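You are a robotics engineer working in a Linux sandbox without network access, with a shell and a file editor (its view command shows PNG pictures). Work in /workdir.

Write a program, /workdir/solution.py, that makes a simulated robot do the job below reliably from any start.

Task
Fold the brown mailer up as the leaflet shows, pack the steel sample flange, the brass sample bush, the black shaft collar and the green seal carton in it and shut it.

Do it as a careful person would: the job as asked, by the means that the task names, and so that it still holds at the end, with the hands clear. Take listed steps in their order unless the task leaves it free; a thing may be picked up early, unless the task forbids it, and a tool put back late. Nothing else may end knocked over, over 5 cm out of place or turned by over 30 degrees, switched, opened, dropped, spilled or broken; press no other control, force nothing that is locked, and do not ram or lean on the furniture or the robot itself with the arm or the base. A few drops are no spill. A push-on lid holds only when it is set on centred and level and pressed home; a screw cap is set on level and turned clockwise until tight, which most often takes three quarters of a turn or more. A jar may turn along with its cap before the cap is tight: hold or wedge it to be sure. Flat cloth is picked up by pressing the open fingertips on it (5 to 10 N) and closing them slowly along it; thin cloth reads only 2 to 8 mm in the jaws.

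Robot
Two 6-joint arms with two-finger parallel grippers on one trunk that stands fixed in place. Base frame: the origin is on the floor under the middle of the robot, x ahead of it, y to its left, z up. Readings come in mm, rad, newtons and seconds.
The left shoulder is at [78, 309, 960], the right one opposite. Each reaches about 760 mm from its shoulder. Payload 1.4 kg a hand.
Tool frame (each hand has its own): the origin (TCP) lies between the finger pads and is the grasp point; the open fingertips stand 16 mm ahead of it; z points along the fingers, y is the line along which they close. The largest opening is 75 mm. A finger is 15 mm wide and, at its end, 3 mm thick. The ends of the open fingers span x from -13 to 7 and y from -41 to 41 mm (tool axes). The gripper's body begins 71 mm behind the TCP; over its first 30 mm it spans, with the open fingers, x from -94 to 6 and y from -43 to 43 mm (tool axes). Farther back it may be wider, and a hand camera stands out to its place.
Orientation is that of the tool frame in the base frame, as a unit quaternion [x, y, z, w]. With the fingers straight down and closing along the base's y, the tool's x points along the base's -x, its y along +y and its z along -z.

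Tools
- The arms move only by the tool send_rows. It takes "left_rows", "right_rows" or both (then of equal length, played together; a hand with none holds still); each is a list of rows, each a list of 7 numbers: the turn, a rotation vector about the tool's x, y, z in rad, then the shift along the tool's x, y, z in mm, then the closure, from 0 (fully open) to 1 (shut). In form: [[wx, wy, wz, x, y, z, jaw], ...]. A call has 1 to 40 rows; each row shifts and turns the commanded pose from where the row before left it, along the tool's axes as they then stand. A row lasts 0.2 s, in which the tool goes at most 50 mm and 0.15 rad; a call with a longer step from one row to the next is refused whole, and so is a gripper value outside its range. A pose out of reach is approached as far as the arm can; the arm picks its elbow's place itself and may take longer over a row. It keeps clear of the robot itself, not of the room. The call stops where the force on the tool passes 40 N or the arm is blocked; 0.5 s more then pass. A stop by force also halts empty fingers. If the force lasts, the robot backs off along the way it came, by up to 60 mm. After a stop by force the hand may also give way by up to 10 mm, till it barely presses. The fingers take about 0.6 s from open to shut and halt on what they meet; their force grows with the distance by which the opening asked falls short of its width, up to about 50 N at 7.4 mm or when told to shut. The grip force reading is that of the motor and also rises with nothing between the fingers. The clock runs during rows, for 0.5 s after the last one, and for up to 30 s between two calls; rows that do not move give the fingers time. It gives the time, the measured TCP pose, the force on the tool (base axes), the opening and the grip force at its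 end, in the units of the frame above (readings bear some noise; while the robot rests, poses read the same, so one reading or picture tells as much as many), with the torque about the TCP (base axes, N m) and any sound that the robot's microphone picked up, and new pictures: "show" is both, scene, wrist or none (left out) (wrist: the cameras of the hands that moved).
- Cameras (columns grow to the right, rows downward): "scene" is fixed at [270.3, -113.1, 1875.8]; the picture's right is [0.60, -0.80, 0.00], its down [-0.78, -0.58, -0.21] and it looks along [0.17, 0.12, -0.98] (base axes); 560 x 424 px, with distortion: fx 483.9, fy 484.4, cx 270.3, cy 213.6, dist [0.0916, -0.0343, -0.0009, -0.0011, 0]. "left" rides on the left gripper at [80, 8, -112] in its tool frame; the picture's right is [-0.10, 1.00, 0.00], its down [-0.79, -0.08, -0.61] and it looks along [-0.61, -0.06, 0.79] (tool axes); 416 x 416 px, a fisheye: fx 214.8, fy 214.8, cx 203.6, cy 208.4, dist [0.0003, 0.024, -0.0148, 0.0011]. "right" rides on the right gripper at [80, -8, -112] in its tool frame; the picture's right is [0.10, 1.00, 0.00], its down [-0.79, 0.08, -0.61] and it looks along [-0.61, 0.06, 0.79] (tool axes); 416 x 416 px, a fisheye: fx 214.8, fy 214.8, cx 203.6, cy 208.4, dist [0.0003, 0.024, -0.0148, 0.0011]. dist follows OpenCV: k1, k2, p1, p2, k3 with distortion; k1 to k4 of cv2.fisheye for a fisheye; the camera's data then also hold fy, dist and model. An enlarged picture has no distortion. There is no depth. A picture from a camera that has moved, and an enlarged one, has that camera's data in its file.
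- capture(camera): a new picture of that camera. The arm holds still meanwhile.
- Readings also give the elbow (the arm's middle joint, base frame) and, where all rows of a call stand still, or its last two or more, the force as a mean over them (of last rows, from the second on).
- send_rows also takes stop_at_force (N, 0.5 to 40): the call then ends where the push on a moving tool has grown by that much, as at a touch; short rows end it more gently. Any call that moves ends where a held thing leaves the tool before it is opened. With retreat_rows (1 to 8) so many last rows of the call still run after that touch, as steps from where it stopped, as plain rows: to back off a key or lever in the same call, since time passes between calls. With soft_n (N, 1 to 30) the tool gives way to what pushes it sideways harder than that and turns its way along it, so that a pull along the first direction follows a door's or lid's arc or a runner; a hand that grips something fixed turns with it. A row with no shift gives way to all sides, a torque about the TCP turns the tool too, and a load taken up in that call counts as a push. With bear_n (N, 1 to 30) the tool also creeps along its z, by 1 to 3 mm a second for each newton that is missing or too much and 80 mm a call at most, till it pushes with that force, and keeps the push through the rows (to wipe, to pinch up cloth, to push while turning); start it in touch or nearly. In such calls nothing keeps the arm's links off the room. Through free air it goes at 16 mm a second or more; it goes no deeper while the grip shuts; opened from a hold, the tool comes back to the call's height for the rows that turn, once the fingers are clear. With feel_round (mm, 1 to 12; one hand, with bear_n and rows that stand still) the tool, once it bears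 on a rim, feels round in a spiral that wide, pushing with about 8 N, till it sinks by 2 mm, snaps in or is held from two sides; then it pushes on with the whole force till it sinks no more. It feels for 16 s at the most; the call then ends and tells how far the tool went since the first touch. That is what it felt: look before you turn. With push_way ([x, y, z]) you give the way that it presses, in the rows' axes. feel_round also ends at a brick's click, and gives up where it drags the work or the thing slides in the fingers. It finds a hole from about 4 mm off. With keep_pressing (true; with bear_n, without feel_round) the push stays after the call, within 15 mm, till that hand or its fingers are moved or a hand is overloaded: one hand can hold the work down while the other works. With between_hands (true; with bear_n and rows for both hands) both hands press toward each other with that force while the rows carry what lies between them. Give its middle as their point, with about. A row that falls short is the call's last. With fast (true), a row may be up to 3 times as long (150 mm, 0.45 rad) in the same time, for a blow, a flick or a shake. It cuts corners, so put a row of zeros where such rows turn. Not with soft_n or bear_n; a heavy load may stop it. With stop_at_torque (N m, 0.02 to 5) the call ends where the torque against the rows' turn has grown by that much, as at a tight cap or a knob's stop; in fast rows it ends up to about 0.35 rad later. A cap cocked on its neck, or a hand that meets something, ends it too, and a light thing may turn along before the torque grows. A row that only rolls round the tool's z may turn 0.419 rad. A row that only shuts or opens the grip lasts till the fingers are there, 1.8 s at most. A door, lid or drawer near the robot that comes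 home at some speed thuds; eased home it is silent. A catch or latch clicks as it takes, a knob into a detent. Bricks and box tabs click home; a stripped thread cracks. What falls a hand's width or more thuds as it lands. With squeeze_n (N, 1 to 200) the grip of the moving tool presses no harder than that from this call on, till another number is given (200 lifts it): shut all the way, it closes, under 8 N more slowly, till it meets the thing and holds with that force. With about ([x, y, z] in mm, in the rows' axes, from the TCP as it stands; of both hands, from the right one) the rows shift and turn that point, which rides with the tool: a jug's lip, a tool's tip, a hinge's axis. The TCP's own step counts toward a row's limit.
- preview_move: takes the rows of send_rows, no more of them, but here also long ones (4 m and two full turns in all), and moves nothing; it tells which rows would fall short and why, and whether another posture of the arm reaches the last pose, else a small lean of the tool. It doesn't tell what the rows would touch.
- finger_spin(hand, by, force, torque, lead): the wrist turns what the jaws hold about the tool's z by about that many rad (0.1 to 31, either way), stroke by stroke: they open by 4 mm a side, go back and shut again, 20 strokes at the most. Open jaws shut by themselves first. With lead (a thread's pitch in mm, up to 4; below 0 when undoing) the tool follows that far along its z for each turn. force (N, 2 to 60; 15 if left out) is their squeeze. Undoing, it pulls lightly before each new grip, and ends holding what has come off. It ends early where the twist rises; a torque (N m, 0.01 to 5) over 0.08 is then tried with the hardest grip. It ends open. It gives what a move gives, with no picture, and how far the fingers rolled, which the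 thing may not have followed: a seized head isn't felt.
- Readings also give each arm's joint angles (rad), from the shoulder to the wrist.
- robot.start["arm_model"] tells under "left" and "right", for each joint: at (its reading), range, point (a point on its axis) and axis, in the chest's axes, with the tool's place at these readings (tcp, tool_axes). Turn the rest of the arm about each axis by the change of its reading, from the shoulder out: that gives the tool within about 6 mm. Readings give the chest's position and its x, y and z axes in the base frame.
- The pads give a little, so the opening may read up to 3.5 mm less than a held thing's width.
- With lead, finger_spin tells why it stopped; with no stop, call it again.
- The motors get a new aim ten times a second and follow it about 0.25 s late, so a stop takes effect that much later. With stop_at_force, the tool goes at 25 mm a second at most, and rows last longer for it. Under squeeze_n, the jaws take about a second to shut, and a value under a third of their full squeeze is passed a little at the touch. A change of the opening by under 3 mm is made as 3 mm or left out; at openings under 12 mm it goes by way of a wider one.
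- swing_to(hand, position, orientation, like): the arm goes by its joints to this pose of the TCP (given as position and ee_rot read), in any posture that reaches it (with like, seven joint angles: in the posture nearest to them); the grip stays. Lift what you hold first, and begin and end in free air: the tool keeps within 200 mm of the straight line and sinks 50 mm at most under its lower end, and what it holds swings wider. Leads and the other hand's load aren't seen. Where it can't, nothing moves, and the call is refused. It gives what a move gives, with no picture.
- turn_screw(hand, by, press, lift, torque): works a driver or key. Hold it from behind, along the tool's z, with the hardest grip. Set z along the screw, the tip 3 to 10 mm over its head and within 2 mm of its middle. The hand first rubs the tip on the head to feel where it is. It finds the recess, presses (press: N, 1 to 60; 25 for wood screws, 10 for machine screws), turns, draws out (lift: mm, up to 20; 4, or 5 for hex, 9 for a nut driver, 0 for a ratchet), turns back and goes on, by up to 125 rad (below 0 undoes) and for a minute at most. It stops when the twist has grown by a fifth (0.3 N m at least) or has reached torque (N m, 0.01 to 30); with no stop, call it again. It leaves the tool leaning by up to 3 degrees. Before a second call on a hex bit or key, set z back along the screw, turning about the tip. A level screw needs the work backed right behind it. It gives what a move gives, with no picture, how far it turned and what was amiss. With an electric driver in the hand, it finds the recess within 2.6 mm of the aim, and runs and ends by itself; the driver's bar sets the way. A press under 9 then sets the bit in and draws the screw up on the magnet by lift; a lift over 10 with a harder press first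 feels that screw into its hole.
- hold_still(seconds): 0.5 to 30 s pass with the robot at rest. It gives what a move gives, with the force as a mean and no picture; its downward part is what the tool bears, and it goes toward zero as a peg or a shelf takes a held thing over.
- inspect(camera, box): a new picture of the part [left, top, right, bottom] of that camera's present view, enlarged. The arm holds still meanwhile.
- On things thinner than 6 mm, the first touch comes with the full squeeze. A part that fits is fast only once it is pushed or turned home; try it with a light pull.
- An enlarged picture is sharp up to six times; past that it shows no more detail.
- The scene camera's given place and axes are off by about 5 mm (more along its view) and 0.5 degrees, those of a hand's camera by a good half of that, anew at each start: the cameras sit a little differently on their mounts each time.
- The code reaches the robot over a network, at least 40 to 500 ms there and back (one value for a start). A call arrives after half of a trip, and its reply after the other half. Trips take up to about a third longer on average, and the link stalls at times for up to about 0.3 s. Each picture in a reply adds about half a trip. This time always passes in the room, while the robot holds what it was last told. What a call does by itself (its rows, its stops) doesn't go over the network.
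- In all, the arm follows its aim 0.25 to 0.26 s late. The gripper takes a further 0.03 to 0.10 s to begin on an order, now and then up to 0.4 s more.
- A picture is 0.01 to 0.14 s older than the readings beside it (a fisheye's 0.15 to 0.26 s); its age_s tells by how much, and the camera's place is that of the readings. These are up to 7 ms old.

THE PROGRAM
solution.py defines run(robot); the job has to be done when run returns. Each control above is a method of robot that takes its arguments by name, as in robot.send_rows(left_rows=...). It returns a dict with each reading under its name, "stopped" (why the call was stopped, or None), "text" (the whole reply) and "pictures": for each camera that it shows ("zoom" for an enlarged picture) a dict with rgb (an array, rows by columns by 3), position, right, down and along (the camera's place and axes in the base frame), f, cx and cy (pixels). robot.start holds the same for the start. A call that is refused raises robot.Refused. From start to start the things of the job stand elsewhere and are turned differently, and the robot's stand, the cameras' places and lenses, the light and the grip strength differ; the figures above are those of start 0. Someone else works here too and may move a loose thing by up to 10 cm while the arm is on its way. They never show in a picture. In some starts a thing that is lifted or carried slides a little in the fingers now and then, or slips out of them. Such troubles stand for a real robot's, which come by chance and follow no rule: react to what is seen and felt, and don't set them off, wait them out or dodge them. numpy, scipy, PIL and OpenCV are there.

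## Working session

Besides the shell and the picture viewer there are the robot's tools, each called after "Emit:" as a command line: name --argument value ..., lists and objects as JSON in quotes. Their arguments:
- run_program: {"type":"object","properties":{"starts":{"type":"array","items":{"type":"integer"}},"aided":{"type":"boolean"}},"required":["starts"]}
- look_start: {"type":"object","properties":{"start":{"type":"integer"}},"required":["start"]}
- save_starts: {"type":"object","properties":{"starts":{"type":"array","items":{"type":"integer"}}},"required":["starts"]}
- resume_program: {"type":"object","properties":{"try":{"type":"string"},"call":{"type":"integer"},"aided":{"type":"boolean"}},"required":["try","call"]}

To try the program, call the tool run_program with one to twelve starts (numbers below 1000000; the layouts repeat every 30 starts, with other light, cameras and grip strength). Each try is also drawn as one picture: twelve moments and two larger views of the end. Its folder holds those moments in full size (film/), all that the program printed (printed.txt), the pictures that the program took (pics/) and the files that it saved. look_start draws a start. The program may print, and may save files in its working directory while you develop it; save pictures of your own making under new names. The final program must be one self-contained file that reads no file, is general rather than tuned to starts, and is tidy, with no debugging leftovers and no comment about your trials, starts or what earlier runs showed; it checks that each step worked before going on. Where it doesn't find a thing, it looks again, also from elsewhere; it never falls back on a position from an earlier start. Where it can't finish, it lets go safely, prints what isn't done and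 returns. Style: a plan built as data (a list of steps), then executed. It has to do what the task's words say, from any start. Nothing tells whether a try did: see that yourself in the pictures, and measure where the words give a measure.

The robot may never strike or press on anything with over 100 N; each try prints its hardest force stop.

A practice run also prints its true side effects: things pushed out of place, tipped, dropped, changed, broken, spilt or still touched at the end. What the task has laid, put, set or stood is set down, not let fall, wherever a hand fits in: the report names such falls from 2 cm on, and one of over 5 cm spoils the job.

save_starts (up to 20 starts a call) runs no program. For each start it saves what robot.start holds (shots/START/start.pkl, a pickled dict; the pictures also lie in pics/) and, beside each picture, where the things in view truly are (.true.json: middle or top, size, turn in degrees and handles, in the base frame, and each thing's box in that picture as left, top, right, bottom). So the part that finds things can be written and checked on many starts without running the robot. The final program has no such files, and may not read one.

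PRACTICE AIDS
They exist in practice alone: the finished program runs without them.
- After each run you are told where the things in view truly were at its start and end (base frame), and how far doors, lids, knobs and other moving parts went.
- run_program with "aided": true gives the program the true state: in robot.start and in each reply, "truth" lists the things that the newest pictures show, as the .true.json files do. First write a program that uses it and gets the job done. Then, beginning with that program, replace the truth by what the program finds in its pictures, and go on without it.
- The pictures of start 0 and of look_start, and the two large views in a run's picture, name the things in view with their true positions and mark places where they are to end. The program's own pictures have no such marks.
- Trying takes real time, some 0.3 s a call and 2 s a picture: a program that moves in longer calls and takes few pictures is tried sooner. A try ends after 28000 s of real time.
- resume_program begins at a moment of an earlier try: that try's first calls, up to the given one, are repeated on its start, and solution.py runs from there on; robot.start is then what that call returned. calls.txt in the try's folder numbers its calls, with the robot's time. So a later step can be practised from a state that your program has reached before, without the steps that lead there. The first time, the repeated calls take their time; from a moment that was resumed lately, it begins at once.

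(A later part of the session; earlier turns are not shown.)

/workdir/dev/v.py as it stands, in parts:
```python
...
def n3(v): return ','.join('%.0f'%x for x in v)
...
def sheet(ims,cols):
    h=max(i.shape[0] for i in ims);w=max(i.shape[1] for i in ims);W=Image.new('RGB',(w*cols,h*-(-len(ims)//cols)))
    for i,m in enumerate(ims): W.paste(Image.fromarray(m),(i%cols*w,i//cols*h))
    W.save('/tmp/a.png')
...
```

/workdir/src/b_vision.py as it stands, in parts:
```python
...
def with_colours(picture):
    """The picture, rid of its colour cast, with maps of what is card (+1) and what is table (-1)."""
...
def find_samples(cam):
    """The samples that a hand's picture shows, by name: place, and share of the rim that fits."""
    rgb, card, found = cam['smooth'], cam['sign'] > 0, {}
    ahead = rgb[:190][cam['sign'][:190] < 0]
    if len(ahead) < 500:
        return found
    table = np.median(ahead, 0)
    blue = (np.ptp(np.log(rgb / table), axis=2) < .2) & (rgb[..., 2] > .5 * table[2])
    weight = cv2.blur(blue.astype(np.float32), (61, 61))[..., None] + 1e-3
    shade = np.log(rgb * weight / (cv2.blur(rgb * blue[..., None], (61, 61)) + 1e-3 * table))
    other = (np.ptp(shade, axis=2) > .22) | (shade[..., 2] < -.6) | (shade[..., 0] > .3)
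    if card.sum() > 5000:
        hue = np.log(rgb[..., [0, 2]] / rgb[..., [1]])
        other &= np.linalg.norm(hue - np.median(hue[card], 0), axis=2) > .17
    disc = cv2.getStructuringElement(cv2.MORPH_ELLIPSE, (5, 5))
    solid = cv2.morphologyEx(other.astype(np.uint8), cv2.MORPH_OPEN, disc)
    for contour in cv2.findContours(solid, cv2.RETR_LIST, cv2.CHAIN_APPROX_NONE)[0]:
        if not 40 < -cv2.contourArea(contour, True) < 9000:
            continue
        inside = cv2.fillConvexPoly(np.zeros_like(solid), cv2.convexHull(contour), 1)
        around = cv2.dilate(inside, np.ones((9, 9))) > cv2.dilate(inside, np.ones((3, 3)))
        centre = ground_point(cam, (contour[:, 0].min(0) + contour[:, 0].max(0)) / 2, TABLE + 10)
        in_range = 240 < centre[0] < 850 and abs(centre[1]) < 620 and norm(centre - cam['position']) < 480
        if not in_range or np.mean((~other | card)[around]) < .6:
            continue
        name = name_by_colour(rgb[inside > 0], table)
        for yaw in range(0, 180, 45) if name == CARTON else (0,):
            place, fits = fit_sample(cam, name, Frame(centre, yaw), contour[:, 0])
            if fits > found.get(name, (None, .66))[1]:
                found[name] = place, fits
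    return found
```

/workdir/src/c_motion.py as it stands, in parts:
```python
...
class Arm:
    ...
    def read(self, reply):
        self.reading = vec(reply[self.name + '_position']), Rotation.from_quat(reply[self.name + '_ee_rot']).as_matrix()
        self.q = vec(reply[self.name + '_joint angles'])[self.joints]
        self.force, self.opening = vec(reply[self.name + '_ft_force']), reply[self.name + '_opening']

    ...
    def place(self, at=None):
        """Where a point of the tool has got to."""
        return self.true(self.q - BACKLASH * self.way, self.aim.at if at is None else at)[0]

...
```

```bash
cd /workdir && cat dev/v.py dev/gaps.py dev/ed.py dev/dry2.py dev/dryall.sh
```

```text
import sys,json,glob,pickle,time
from PIL import Image
for f in sorted(glob.glob('/workdir/src/*.py')): exec(open(f).read())
np.set_printoptions(precision=1,suppress=True,linewidth=200)
def n3(v): return ','.join('%.0f'%x for x in v)
def start(s): return pickle.load(open(f'/workdir/shots/{s}/start.pkl','rb')),json.load(open(f'/workdir/shots/{s}/pics/000_scene.true.json'))['things']
def true_mf(truth):
    m=[x for x in truth if x['name']=='brown mailer'][0];return Frame(m['centre'],m['yaw'])
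def overlay(cam,box,folds,S=2):
    im=cv2.resize(cam['rgb'],None,fx=S,fy=S,interpolation=cv2.INTER_CUBIC)
    for c in silhouette(cam,box,folds)[2]: cv2.circle(im,tuple(np.round((c+.5)*S-.5).astype(int).tolist()),1,(255,0,0),-1)
    return im
def sheet(ims,cols):
    h=max(i.shape[0] for i in ims);w=max(i.shape[1] for i in ims);W=Image.new('RGB',(w*cols,h*-(-len(ims)//cols)))
    for i,m in enumerate(ims): W.paste(Image.fromarray(m),(i%cols*w,i//cols*h))
    W.save('/tmp/a.png')
def looks(run): return pickle.load(open(glob.glob(f'/workdir/runs/{run}*/looks.pkl')[0],'rb'))
def relook(L,**kw):
    c,cams,before,doubt,ang,tb,res=L;job=Job.__new__(Job);job.box=Frame(*before[:2]);job.folds=dict(before[2]);cs=dict(zip((1,-1),map(with_colours,cams)))
    class H: picture=staticmethod(lambda s:cs[s])
    job.hands=H;out=job.look(doubt,**kw);return job,out
# helpers for static clearance studies: exec after setting sys.argv
import sys;sys.argv=sys.argv[:1]
__name__='x'
exec(open('/workdir/dev/dry2.py').read())
START=pickle.load(open('/workdir/shots/14/start.pkl','rb'));ARM={s:Arm(n,START) for s,n in SIDE.items()};BOX=WORK_PLACE
def gaps(s,p,R,opening,folds,at=TIP,box=None,zmax=4):
    box=box or BOX;c=cloud(SIDE[s],jaw_for(opening));c=c[c[:,2]<zmax];P=box.local(p+(c-at)@R.T);g=panel_gap(P,folds);g['table']=P[:,2].min();return g
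def margin(s,p,R,at=TIP):
    q,e,l=ARM[s].solve(p,R,at);return np.minimum(q-ARM[s].range[:,0],ARM[s].range[:,1]-q).min()-e/10-l/10,q
def show(g,lim=12): return ' '.join('%s:%.0f'%(AB.get(k,k),v) for k,v in sorted(g.items(),key=lambda x:x[1]) if v<lim)
from scipy.ndimage import distance_transform_edt
LO=vec(-200,-170,-9);CELL=1.5;SHAPE=(267,200,160)
def field(f,skip=()):
    occ=np.zeros(SHAPE,bool)
    for n,(R,t) in folded(f).items():
        if n in skip: continue
        o=PANELS[n].outline;g=np.stack(np.meshgrid(np.arange(o[:,0].min(),o[:,0].max()+.1,1),np.arange(o[:,1].min(),o[:,1].max()+.1,1)),-1).reshape(-1,2)
        g=g[[cv2.pointPolygonTest(o.astype(np.float32),tuple(map(float,x)),False)>=0 for x in g]]
        i=np.round((np.c_[g,np.full(len(g),1.5)]@R.T+t-LO)/CELL).astype(int);i=i[((i>=0)&(i<SHAPE)).all(1)];occ[tuple(i.T)]=1
    occ[:,:,:6]=1
    return (distance_transform_edt(~occ)*CELL-1.5).astype(np.float32)
def fgap(F,P): return map_coordinates(F,((P-LO)/CELL).T,order=1,mode='nearest')
LOCKED={'front':88.5,'back':90,'lid':-2,**{f'{s} {k}':v for s in('left','right') for k,v in(('outer',90),('top',82),('inner',98),('front ear',90),('back ear',90))}}
def sub(f,*pairs):
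    f='/workdir/'+f;s=open(f).read()
    for a,b in pairs:
        if isinstance(a,tuple): i=s.index(a[0]);j=s.index(a[1],i) if a[1] else len(s);s=s[:i]+b+s[j:]
        else: assert s.count(a)==1,(f,a,s.count(a));s=s.replace(a,b)
    open(f,'w').write(s)
# dry2.py script [start] [-v]: kinematic dry run of src + hooks + script; prints worst margins per step (or per call with -v)
import sys,json,glob,pickle
sys.path.insert(0,'/workdir/dev')
import geo
from scipy.spatial import cKDTree
DRY=True
for f in sorted(glob.glob('/workdir/src/*.py'))+['/workdir/dev/hooks.py']: exec(compile(open(f).read(),f,'exec'))
def seg(a,b,n=12): return a+np.linspace(0,1,n)[:,None]*(b-a)
RAD=np.r_[[60]*12,[47]*12,[47]*12]
def links(P): return np.vstack([seg(P[2],P[3]),seg(P[3],P[4]),seg(P[4],P[5])])
def guard(Pa,Pb): return (np.linalg.norm(links(Pa)[:,None]-links(Pb)[None],axis=2)-RAD[:,None]-RAD[None]).min()
_H={}
def cloud(h,jaw):
    k=(h,round(jaw*15))
    if k not in _H:
        H=geo.hand(h,k[1]/15);f=H['fing'];g=37.5*(1-k[1]/15);t=np.interp(-f[:,2],[-16,5,20,48],[3,7,12,24]);f[1::4,1]=-g-0*t[1::4];f[2::4,1]=g+t[2::4];f[3::4,1]=-g-t[3::4]
        _H[k]=np.vstack(list(H.values())+[geo.cyl((-44,0,-135),(-44,0,-200),38)])
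    return _H[k]
_M=geo.cyl((0,0,-30),(0,0,93),30)
def motor(a,q):
    p,R,P,W=a.nominal(q+np.radians(a.flaws[:6]));c5=p+R@vec(-44,0,-166);w=unit(P[4]-c5)
    return np.vstack([c5+_M@axes(w,P[3]-c5).T,geo.cyl(P[3]-W[3]*38,P[3]+W[3]*38,33,12)])+a.flaws[6:9]
def panel_gap(P,ang):
    o={}
    for n,(R,t) in folded(ang).items():
        Q=(P-t)@R;poly=PANELS[n].outline;lo,hi=poly.min(0),poly.max(0)
        Q=Q[(np.abs(Q[:,2])<30)&(Q[:,:2]>lo-25).all(1)&(Q[:,:2]<hi+25).all(1)]
        if not len(Q): continue
        e=np.roll(poly,-1,0)-poly;r=Q[:,None,:2]-poly[None]
        s=np.clip((r*e).sum(2)/(e*e).sum(1),0,1);d=np.linalg.norm(r-s[...,None]*e,axis=2).min(1)
        c=e[:,0]*r[...,1]-e[:,1]*r[...,0];ins=(c>=0).all(1)|(c<=0).all(1)
        o[n]=np.hypot(np.where(ins,0,d),Q[:,2]-1.5).min()-1.5
    return o
V='-v' in sys.argv;LOW=[];worst={}
class Fake:
    Refused=KeyboardInterrupt
    def __init__(s,n):
        s.start=pickle.load(open(f'/workdir/shots/{n}/start.pkl','rb'));s.start['truth']=[x for c in ('left','right','scene') for x in json.load(open(f'/workdir/shots/{n}/pics/000_{c}.true.json'))['things']]
    def capture(s,camera): return s.start
def _dry_send(self,poses,hold,**kw):
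    m=dict(guard=999,hands=99,table=999,minx=999,maxx=0,joint=9,lean=0,motor=99);pg={};job=D.job
    for i in range(len(next(iter(poses.values())))):
        P={};C={}
        for s,a in self.arm.items():
            if s in poses:
                a.told=poses[s][i][:2];a.jaw=poses[s][i][2];a.q=a.track.pop(0);a.reading=a.nominal(a.q)[:2];a.opening=max(75*(1-a.jaw),getattr(a,'thick',2))
                m['joint']=min(m['joint'],np.minimum(a.q-a.range[:,0],a.range[:,1]-a.q).min());a.qc=a.qcs.pop(0)
            p,R,_=a.true(a.q);c=cloud(a.name,getattr(a,'jaw',0));mo=motor(a,a.q);C[s]=np.vstack([p+c@R.T,mo]);P[s]=a.nominal(getattr(a,'qc',a.q))[2]
            if s in poses:
                body=np.vstack([C[s][:len(c)][c[:,2]<2],mo]);m['table']=min(m['table'],body[:,2].min()-720);LOW.append(body[body[:,2]<748][::5,:2])
                m['minx']=min(m['minx'],(a.told[0]+c@a.told[1].T)[:,0].min(),P[s][3,0]-10);m['maxx']=max(m['maxx'],C[s][:,0].max())
                if job.box and job.folds.get('back',0)>45:
                    g=min(panel_gap(job.box.local(mo),job.folds).values(),default=99);m['motor']=min(m['motor'],g)
                if job.box and job.folds and (V or Free[0]):
                    for n,d in panel_gap(job.box.local(body),job.folds).items(): pg[a.name[0]+'.'+AB.get(n,n)]=min(pg.get(a.name[0]+'.'+AB.get(n,n),99),d)
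        m['guard']=min(m['guard'],guard(P[1],P[-1]));m['hands']=min(m['hands'],cKDTree(C[1][::3]).query(C[-1][::3],distance_upper_bound=99)[0].min())
    m['lean']=Lean[0];Lean[0]=0;self.heard+='click'
    bad=m['guard']<35 or m['hands']<12 or m['minx']<190 or m['joint']<.12 or m['lean']>1 or m['motor']<8 or m['maxx']>620 or (Free[0] and (m['table']<35 or min(pg.values(),default=99)<8))
    fr=[f for f in traceback.extract_stack() if '/src/' in f.filename and 'c_motion' not in f.filename or f.filename.endswith('script')]
    if V or bad: print('  %s%s %s'%('~' if Free[0] else '',''.join(SIDE[s][0] for s in poses),'/'.join('%s:%d'%(f.name,f.lineno) for f in fr[-2:])),'g%.0f h%.0f t%.0f x%.0f..%.0f j%.2f l%.0f m%.0f'%tuple(m.values()),' '.join('%s:%.0f'%x for x in pg.items() if x[1]<8),'<<<' if bad and V else '')
Free=[0];Lean=[0]
_cmd=Arm.command
def command(self,q,aim):
    r=_cmd(self,q,aim);self.__dict__.setdefault('track',[]).append(q+BACKLASH*self.way)
    self.__dict__.setdefault('qcs',[]).append(q+self.true(q,aim.at)[2][:3].T@aim.force/1000/STIFFNESS)
    if not Free[0] or norm(self.true(q,aim.at)[0]-aim.p)<3: Lean[0]=max(Lean[0],np.degrees(norm(turn_of(self.true(q)[1]@aim.R.T))))
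    return r
Arm.command=command;Hands.send=_dry_send;Hands.wait=lambda s,t:0;Hands.picture=lambda s,h:None
_swing=Hands.swing
def swing(self,*a,**k):
    Free[0]=1;_swing(self,*a,**k);Free[0]=0
Hands.swing=swing
def _dlook(self,doubtful={},*a,**k): self.folds={**self.folds,**doubtful};return []
Job.look=_dlook
def search_blank(job,cams): job.box=job.box or Frame(D.box[:2],D.box[2])
def sight_of_blank(*a): return 0
Arm.learn=lambda s,x:np.zeros(9);Arm.corrected=lambda s,c:c
_drag=drag
def drag(job,middle,turn):
    _drag(job,middle,turn);yaw=job.box.yaw+.85*turn;job.box=Frame(middle-rot(Z,yaw)@(0,45,0),yaw)
def find_samples(cam):
    return {n:(D.job.samples.get(n) or Frame(x['centre'],x['yaw']),1) for n,x in D.things.items()}
_check=check_grip
def check_grip(job,name): job.holds[SLOTS[name].side]=name
if __name__=='__main__':
    exec(compile(open(sys.argv[1]).read(),'script','exec'))
    run(Fake(int(sys.argv[2]) if len(sys.argv)>2 and sys.argv[2]!='-v' else 14))
#!/bin/sh
# dryall.sh script starts...
cd /workdir; S=$1; shift; echo $@ | tr ' ' '\n' | xargs -P2 -I{} sh -c "python3 dev/dry2.py $S {} > /tmp/dry_{}.txt 2>&1"; python3 - $@ <<'F'
import re,sys
for s in sys.argv[1:]:
    L=open(f'/tmp/dry_{s}.txt').read().split('\n');o=[];W={}
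    for l in L:
        if 'TROUBLE' in l or 'Error' in l: o.append(l[:90])
        m=re.search(r'/(\w+):\d+ g(-?\d+) h(-?\d+) t(-?\d+) x(\d+)\.\.(\d+) j(-?[\d.]+) l(\d+)',l)
        if m and m.group(1)!='find_mailer':
            g,h,t,x0,x1,j,le=map(float,m.groups()[1:]);k={'lower':'pick'}.get(m.group(1),m.group(1))
            for c,v,bad in(('g',g,g<30),('h',h,h<8),('x',x0,x0<177),('j',j,j<.1),('l',-le,le>1 and '~' not in l),('t',t,'~' in l and t<35)):
                if bad: W[k+' '+c]=min(W.get(k+' '+c,999),v)
    if o or W: print(s,*set(o),*['%s%g'%(k,abs(v) if k[-1] in 'Xl' else v) for k,v in W.items()],sep=' | ')
F
```

```bash
cd /workdir && sed -n 22,52p runs/060_start3/log.txt; sed -n 1,22p runs/060_start3/log.txt | grep learn; ls runs/060_start3/pics | grep png | head -100 | tr '\n' ' '; cat runs/060_start3/pics/436_left.json; cat dev/ts.py
```

```text
== c42 t94 3 clear the right of the table
c48 R 215,182,89 e-2,0,2 F-1,-1,0 op66
c50 R 211,191,60 e-0,0,0 F1,-2,1 op66
c51 R 212,188,36 e1,-2,-2 F-0,1,-0 op66
c52 R 210,194,16 e-1,2,1 F0,1,0 op66
c53 R 211,193,13 e0,1,-1 F-0,-2,2 op39
c54 R 212,187,43 e2,-5,-6 F0,-0,-3 op39 [collar 575,-183,39 tilt 2]
c55 R 485,14,45 e-1,-3,-5 F-2,-2,-0 op39 [collar 405,-455,42 tilt 1]
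c56 R 486,17,37 e0,-3,-4 F0,-2,-0 op39 [collar 409,-457,33 tilt 1]
c57 R 486,17,13 e0,-3,-2 F-0,1,2 op39 [collar 408,-456,9]
c58 R 486,18,13 e0,-1,-2 F0,-0,1 op48
c59 R 486,19,86 e0,0,2 F2,2,-2 op48
c60 R 294,13,87 e0,-0,-1 F-1,1,0
c64 R 293,14,87 e-0,0,-1 F0,-0,1
c68 R 295,14,87 e2,-0,-1 F1,0,1
c72 R 293,15,87 e-0,0,-1 F-0,1,-0
TROUBLE Trouble('the green seal carton does not keep its place')
== c75 t158 3 stand clear
== c77 t164 3 clear the right of the table
c83 R 294,14,87 e0,-0,-1 F-0,1,0
c85 R 284,14,59 e-1,-0,-1 F1,0,0
c86 R 285,14,39 e-2,-1,-1 F1,-0,1
c87 R 286,14,14 e-1,-1,0 F-1,0,-0
c88 R 287,14,12 e0,-1,-1 F0,-1,2 op56 [carton 404,-261,9]
c89 R 288,15,49 e1,0,1 F-0,0,-3 op56 [carton 405,-260,47]
c90 R 485,189,49 e-0,0,1 F-2,-3,2 op56 [carton 579,-454,48]
c91 R 486,189,38 e0,-0,1 F1,1,0 op56 [carton 579,-455,36]
c92 R 485,189,13 e0,-0,2 F0,1,0 op56 [carton 579,-454,11]
c93 R 484,187,10 e-1,-2,-1 F-1,-2,0 op64 [carton 579,-454,9]
c94 R 485,189,82 e-0,0,1 F-1,-4,-1 op64 [carton 577,-452,9]
== c94 t198 4 clear the left of the table
   learn [ -0.4   0.1   0.9  -2.6   0.2  -0.7 -22.7   0.5   2.2  -0.8  -2.6  -1.    0.1  -0.2   0. ] [1.  0.9 1.4 2.3 3.6 1.1 2.2 0.9]
   learn [ -0.4   0.1   0.9  -2.6   0.2  -0.8 -23.1   0.6   2.   -0.9  -2.6  -1.    0.1  -0.2   0. ] [1.1 0.9 1.4 2.3 3.4 1.  2.3 0.9]
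   learn [-0.2 -0.1  0.2  1.2 -0.3  0.5 -9.7 -0.5 -3.5  0.2  0.1  1.9 -0.1  0.  -0. ] [0.4 0.6 1.3 1.  1.4 0.2 0.4 1.2]
   learn [-0.2 -0.1  0.3  1.2 -0.3  0.5 -9.8 -0.5 -3.5  0.2  0.1  1.9 -0.1  0.  -0. ] [0.4 0.6 1.3 1.  1.4 0.2 0.4 1.3]
000_left.png 000_right.png 000_scene.png 003_scene.png 006_right.png 008_right.png 011_right.png 015_right.png 019_right.png 023_right.png 025_right.png 028_right.png 030_scene.png 033_left.png 035_left.png 038_left.png 040_left.png 043_left.png 045_left.png 048_left.png 051_left.png 053_scene.png 057_right.png 059_right.png 062_right.png 077_right.png 079_right.png 082_right.png 084_right.png 087_right.png 089_right.png 092_right.png 094_right.png 101_right.png 103_right.png 105_right.png 120_left.png 122_left.png 125_left.png 127_left.png 129_left.png 143_right.png 144_left.png 151_right.png 152_left.png 159_right.png 160_left.png 167_right.png 168_left.png 169_right.png 170_left.png 190_right.png 191_left.png 201_right.png 202_left.png 219_right.png 220_left.png 229_right.png 230_left.png 232_right.png 233_left.png 254_right.png 255_left.png 261_right.png 262_left.png 268_right.png 269_left.png 290_right.png 291_left.png 293_right.png 294_left.png 305_right.png 306_left.png 311_right.png 312_left.png 318_right.png 319_left.png 330_right.png 331_left.png 336_right.png 337_left.png 343_right.png 344_left.png 345_right.png 346_left.png 369_right.png 370_left.png 393_right.png 394_left.png 399_right.png 400_left.png 403_left.png 405_left.png 407_left.png 410_left.png 412_left.png 414_left.png 416_left.png 418_left.png 420_left.png {"position": [287.7, 387.7, 1014.7], "right": [0.0964, 0.9937, 0.0576], "down": [0.4357, -0.0942, 0.8951], "along": [0.8949, -0.0611, -0.4421], "f": 214.8, "cx": 203.6, "cy": 208.4, "fy": 214.8, "dist": [0.0003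, 0.024, -0.0148, 0.0011], "model": "fisheye", "age_s": 0.173}# find_samples on start pictures (nominal cameras) and on given runs
exec(open('/workdir/dev/v.py').read())
def load(f):
    j=json.load(open(f[:-4]+'.json'));j['rgb']=np.array(Image.open(f).convert('RGB'));return j
if len(sys.argv)>1:
    for f in sorted(glob.glob('/workdir/runs/%s*/pics/*t.png'%sys.argv[1])):
        r=find_samples(with_colours(load(f)));print(f.split('/')[-1][:5],*['%s %s,%.0f %.2f;'%(k.split()[-1],n3(v[0].o[:2]),v[0].yaw,v[1]) for k,v in r.items()])
else:
    hit=miss=0;sc=[]
    for s in range(30):
        st,tr=start(s);T={}
        for c in ('scene','left','right'): T.update({x['name']:x for x in json.load(open(f'/workdir/shots/{s}/pics/000_{c}.true.json'))['things'] if x['name'] in SAMPLES})
        for c in ('left','right'):
            cam=with_colours(st['pictures'][c]);r=find_samples(cam)
            for n in SAMPLES:
                x=T.get(n);px=x and project(cam,x['centre']);vis=x and norm(vec(x['centre'])-cam['position'])<460 and px[1]<170 and norm(px-208)<200 and px[1]>15
                if n in r and (not x or norm(r[n][0].o[:2]-x['centre'][:2])>60): print(s,c,'FALSE',n,n3(r[n][0].o),round(r[n][1],2),x and x['centre'])
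                elif n in r: hit+=1;sc.append(r[n][1]);n==CARTON and abs(wrap(2*(r[n][0].yaw-x['yaw']))/2)>12 and print(s,c,'yaw',r[n][0].yaw,x['yaw'])
                elif vis: miss+=1;print(s,c,'miss',n,n3(px))
    print(hit,miss,np.percentile(sc,[0,10,50])*100)
```

```bash
cd /workdir && python3 - <<'E'
exec(open('dev/v.py').read())
ims=[np.array(Image.open('runs/060_start3/pics/%s.png'%n).convert('RGB')) for n in ('433_left','436_left','438_left','440_left')]
sheet([cv2.resize(i,None,fx=1.5,fy=1.5) for i in ims[:2]],2)
E
```

```text
(no output)
```

View /tmp/a.png

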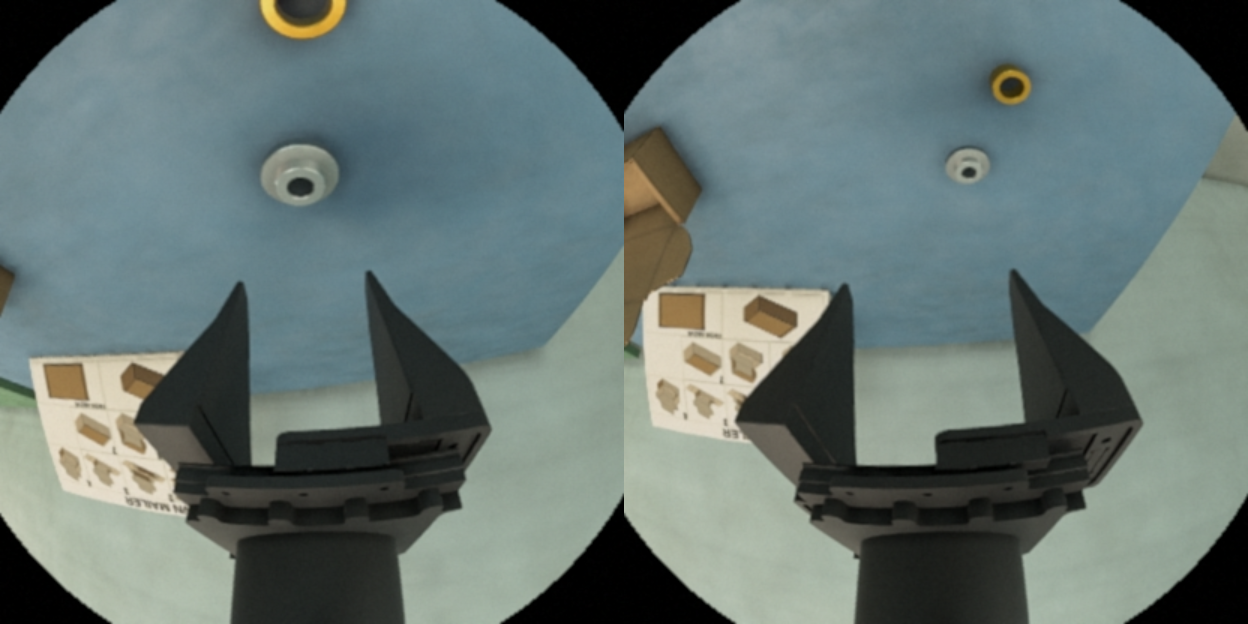

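```bash
cd /workdir && cat > /tmp/f1.py <<'E'
exec(open('/workdir/dev/v.py').read())
def load(f):
    j=json.load(open(f[:-4]+'.json'));j['rgb']=np.array(Image.open(f).convert('RGB'));return j
src=open('/workdir/src/b_vision.py').read()
i=src.index('def find_samples');s=src[i:].replace('def find_samples','def dbg').replace("            if fits > found","            print('   ',name,n3(place.o),round(fits,2),cv2.contourArea(contour))\n            if fits > found").replace("        if not in_range or","        print('  blob',n3(centre),in_range,np.mean((~other | card)[around]),cv2.contourArea(contour))\n        if not in_range or").replace("    return found\n    table","    return found\n    table").replace("    for contour in","    M.append((cam['rgb'],other,solid,card))\n    for contour in")
exec(s);M=[]
for f in sys.argv[1:]:
    print(f);dbg(with_colours(load('/workdir/runs/'+f+'.png')))
sheet([x for m in M for x in (m[0],np.stack([m[1]*120+m[2]*120,m[2]*240,m[3]*200],-1).astype(np.uint8))],4)
E
python3 /tmp/f1.py 060_start3/pics/{433_left,438_left,077_right,082_right}
```

```text
060_start3/pics/433_left
  blob 1714,-866,730 False 1.0 74.5
  blob 1413,-1097,730 False 1.0 63.5
  blob 1627,-943,730 False 1.0 65.0
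  blob 1417,-1095,730 False 1.0 201.5
  blob 779,-662,730 False 1.0 283.5
  blob 817,-42,730 False 1.0 392.0
  blob 752,-249,730 False 1.0 554.5
  blob 467,93,730 True 1.0 99.0
    black shaft collar 454,91,720 0.35 99.0
  blob 419,459,730 True 1.0 851.0
    brass sample bush 409,462,720 0.5 851.0
060_start3/pics/438_left
  blob 1712,-868,730 False 1.0 107.0
  blob 1415,-1096,730 False 1.0 92.0
  blob 1578,-984,730 False 1.0 232.0
  blob 1405,-1101,730 False 1.0 217.0
  blob 780,-655,730 False 1.0 255.0
  blob 750,-246,730 False 1.0 566.5
  blob 819,-39,730 False 1.0 467.5
  blob 420,458,730 True 1.0 725.0
    brass sample bush 409,462,720 0.44 725.0
060_start3/pics/077_right
  blob 1254,-1808,730 False 0.6526717557251909 724.5
  blob 785,-1989,730 False 1.0 2435.5
  blob 1038,-1911,730 False 0.7567567567567568 462.0
  blob 842,-1975,730 False 0.7163120567375887 208.5
  blob 404,-253,730 True 1.0 2756.0
    green seal carton 402,-253,720 0.65 2756.0
    green seal carton 402,-254,720 0.44 2756.0
    green seal carton 417,-261,720 0.27 2756.0
    green seal carton 401,-253,720 0.56 2756.0
  blob 425,-118,730 True 0.9313725490196079 2813.5
    black shaft collar 407,-101,720 0.17 2813.5
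060_start3/pics/082_right
  blob 1247,-1813,730 False 0.6270833333333333 556.0
  blob 766,-1993,730 False 0.9977777777777778 2455.0
  blob 1030,-1914,730 False 0.7476851851851852 392.0
  blob 841,-1975,730 False 0.75 192.5
  blob 404,-253,730 True 1.0 2809.5
    green seal carton 402,-253,720 0.62 2809.5
    green seal carton 401,-253,720 0.4 2809.5
    green seal carton 417,-261,720 0.25 2809.5
    green seal carton 399,-252,720 0.52 2809.5
  blob 427,-118,730 True 0.9450980392156862 2838.0
    black shaft collar 409,-102,720 0.1 2838.0
```

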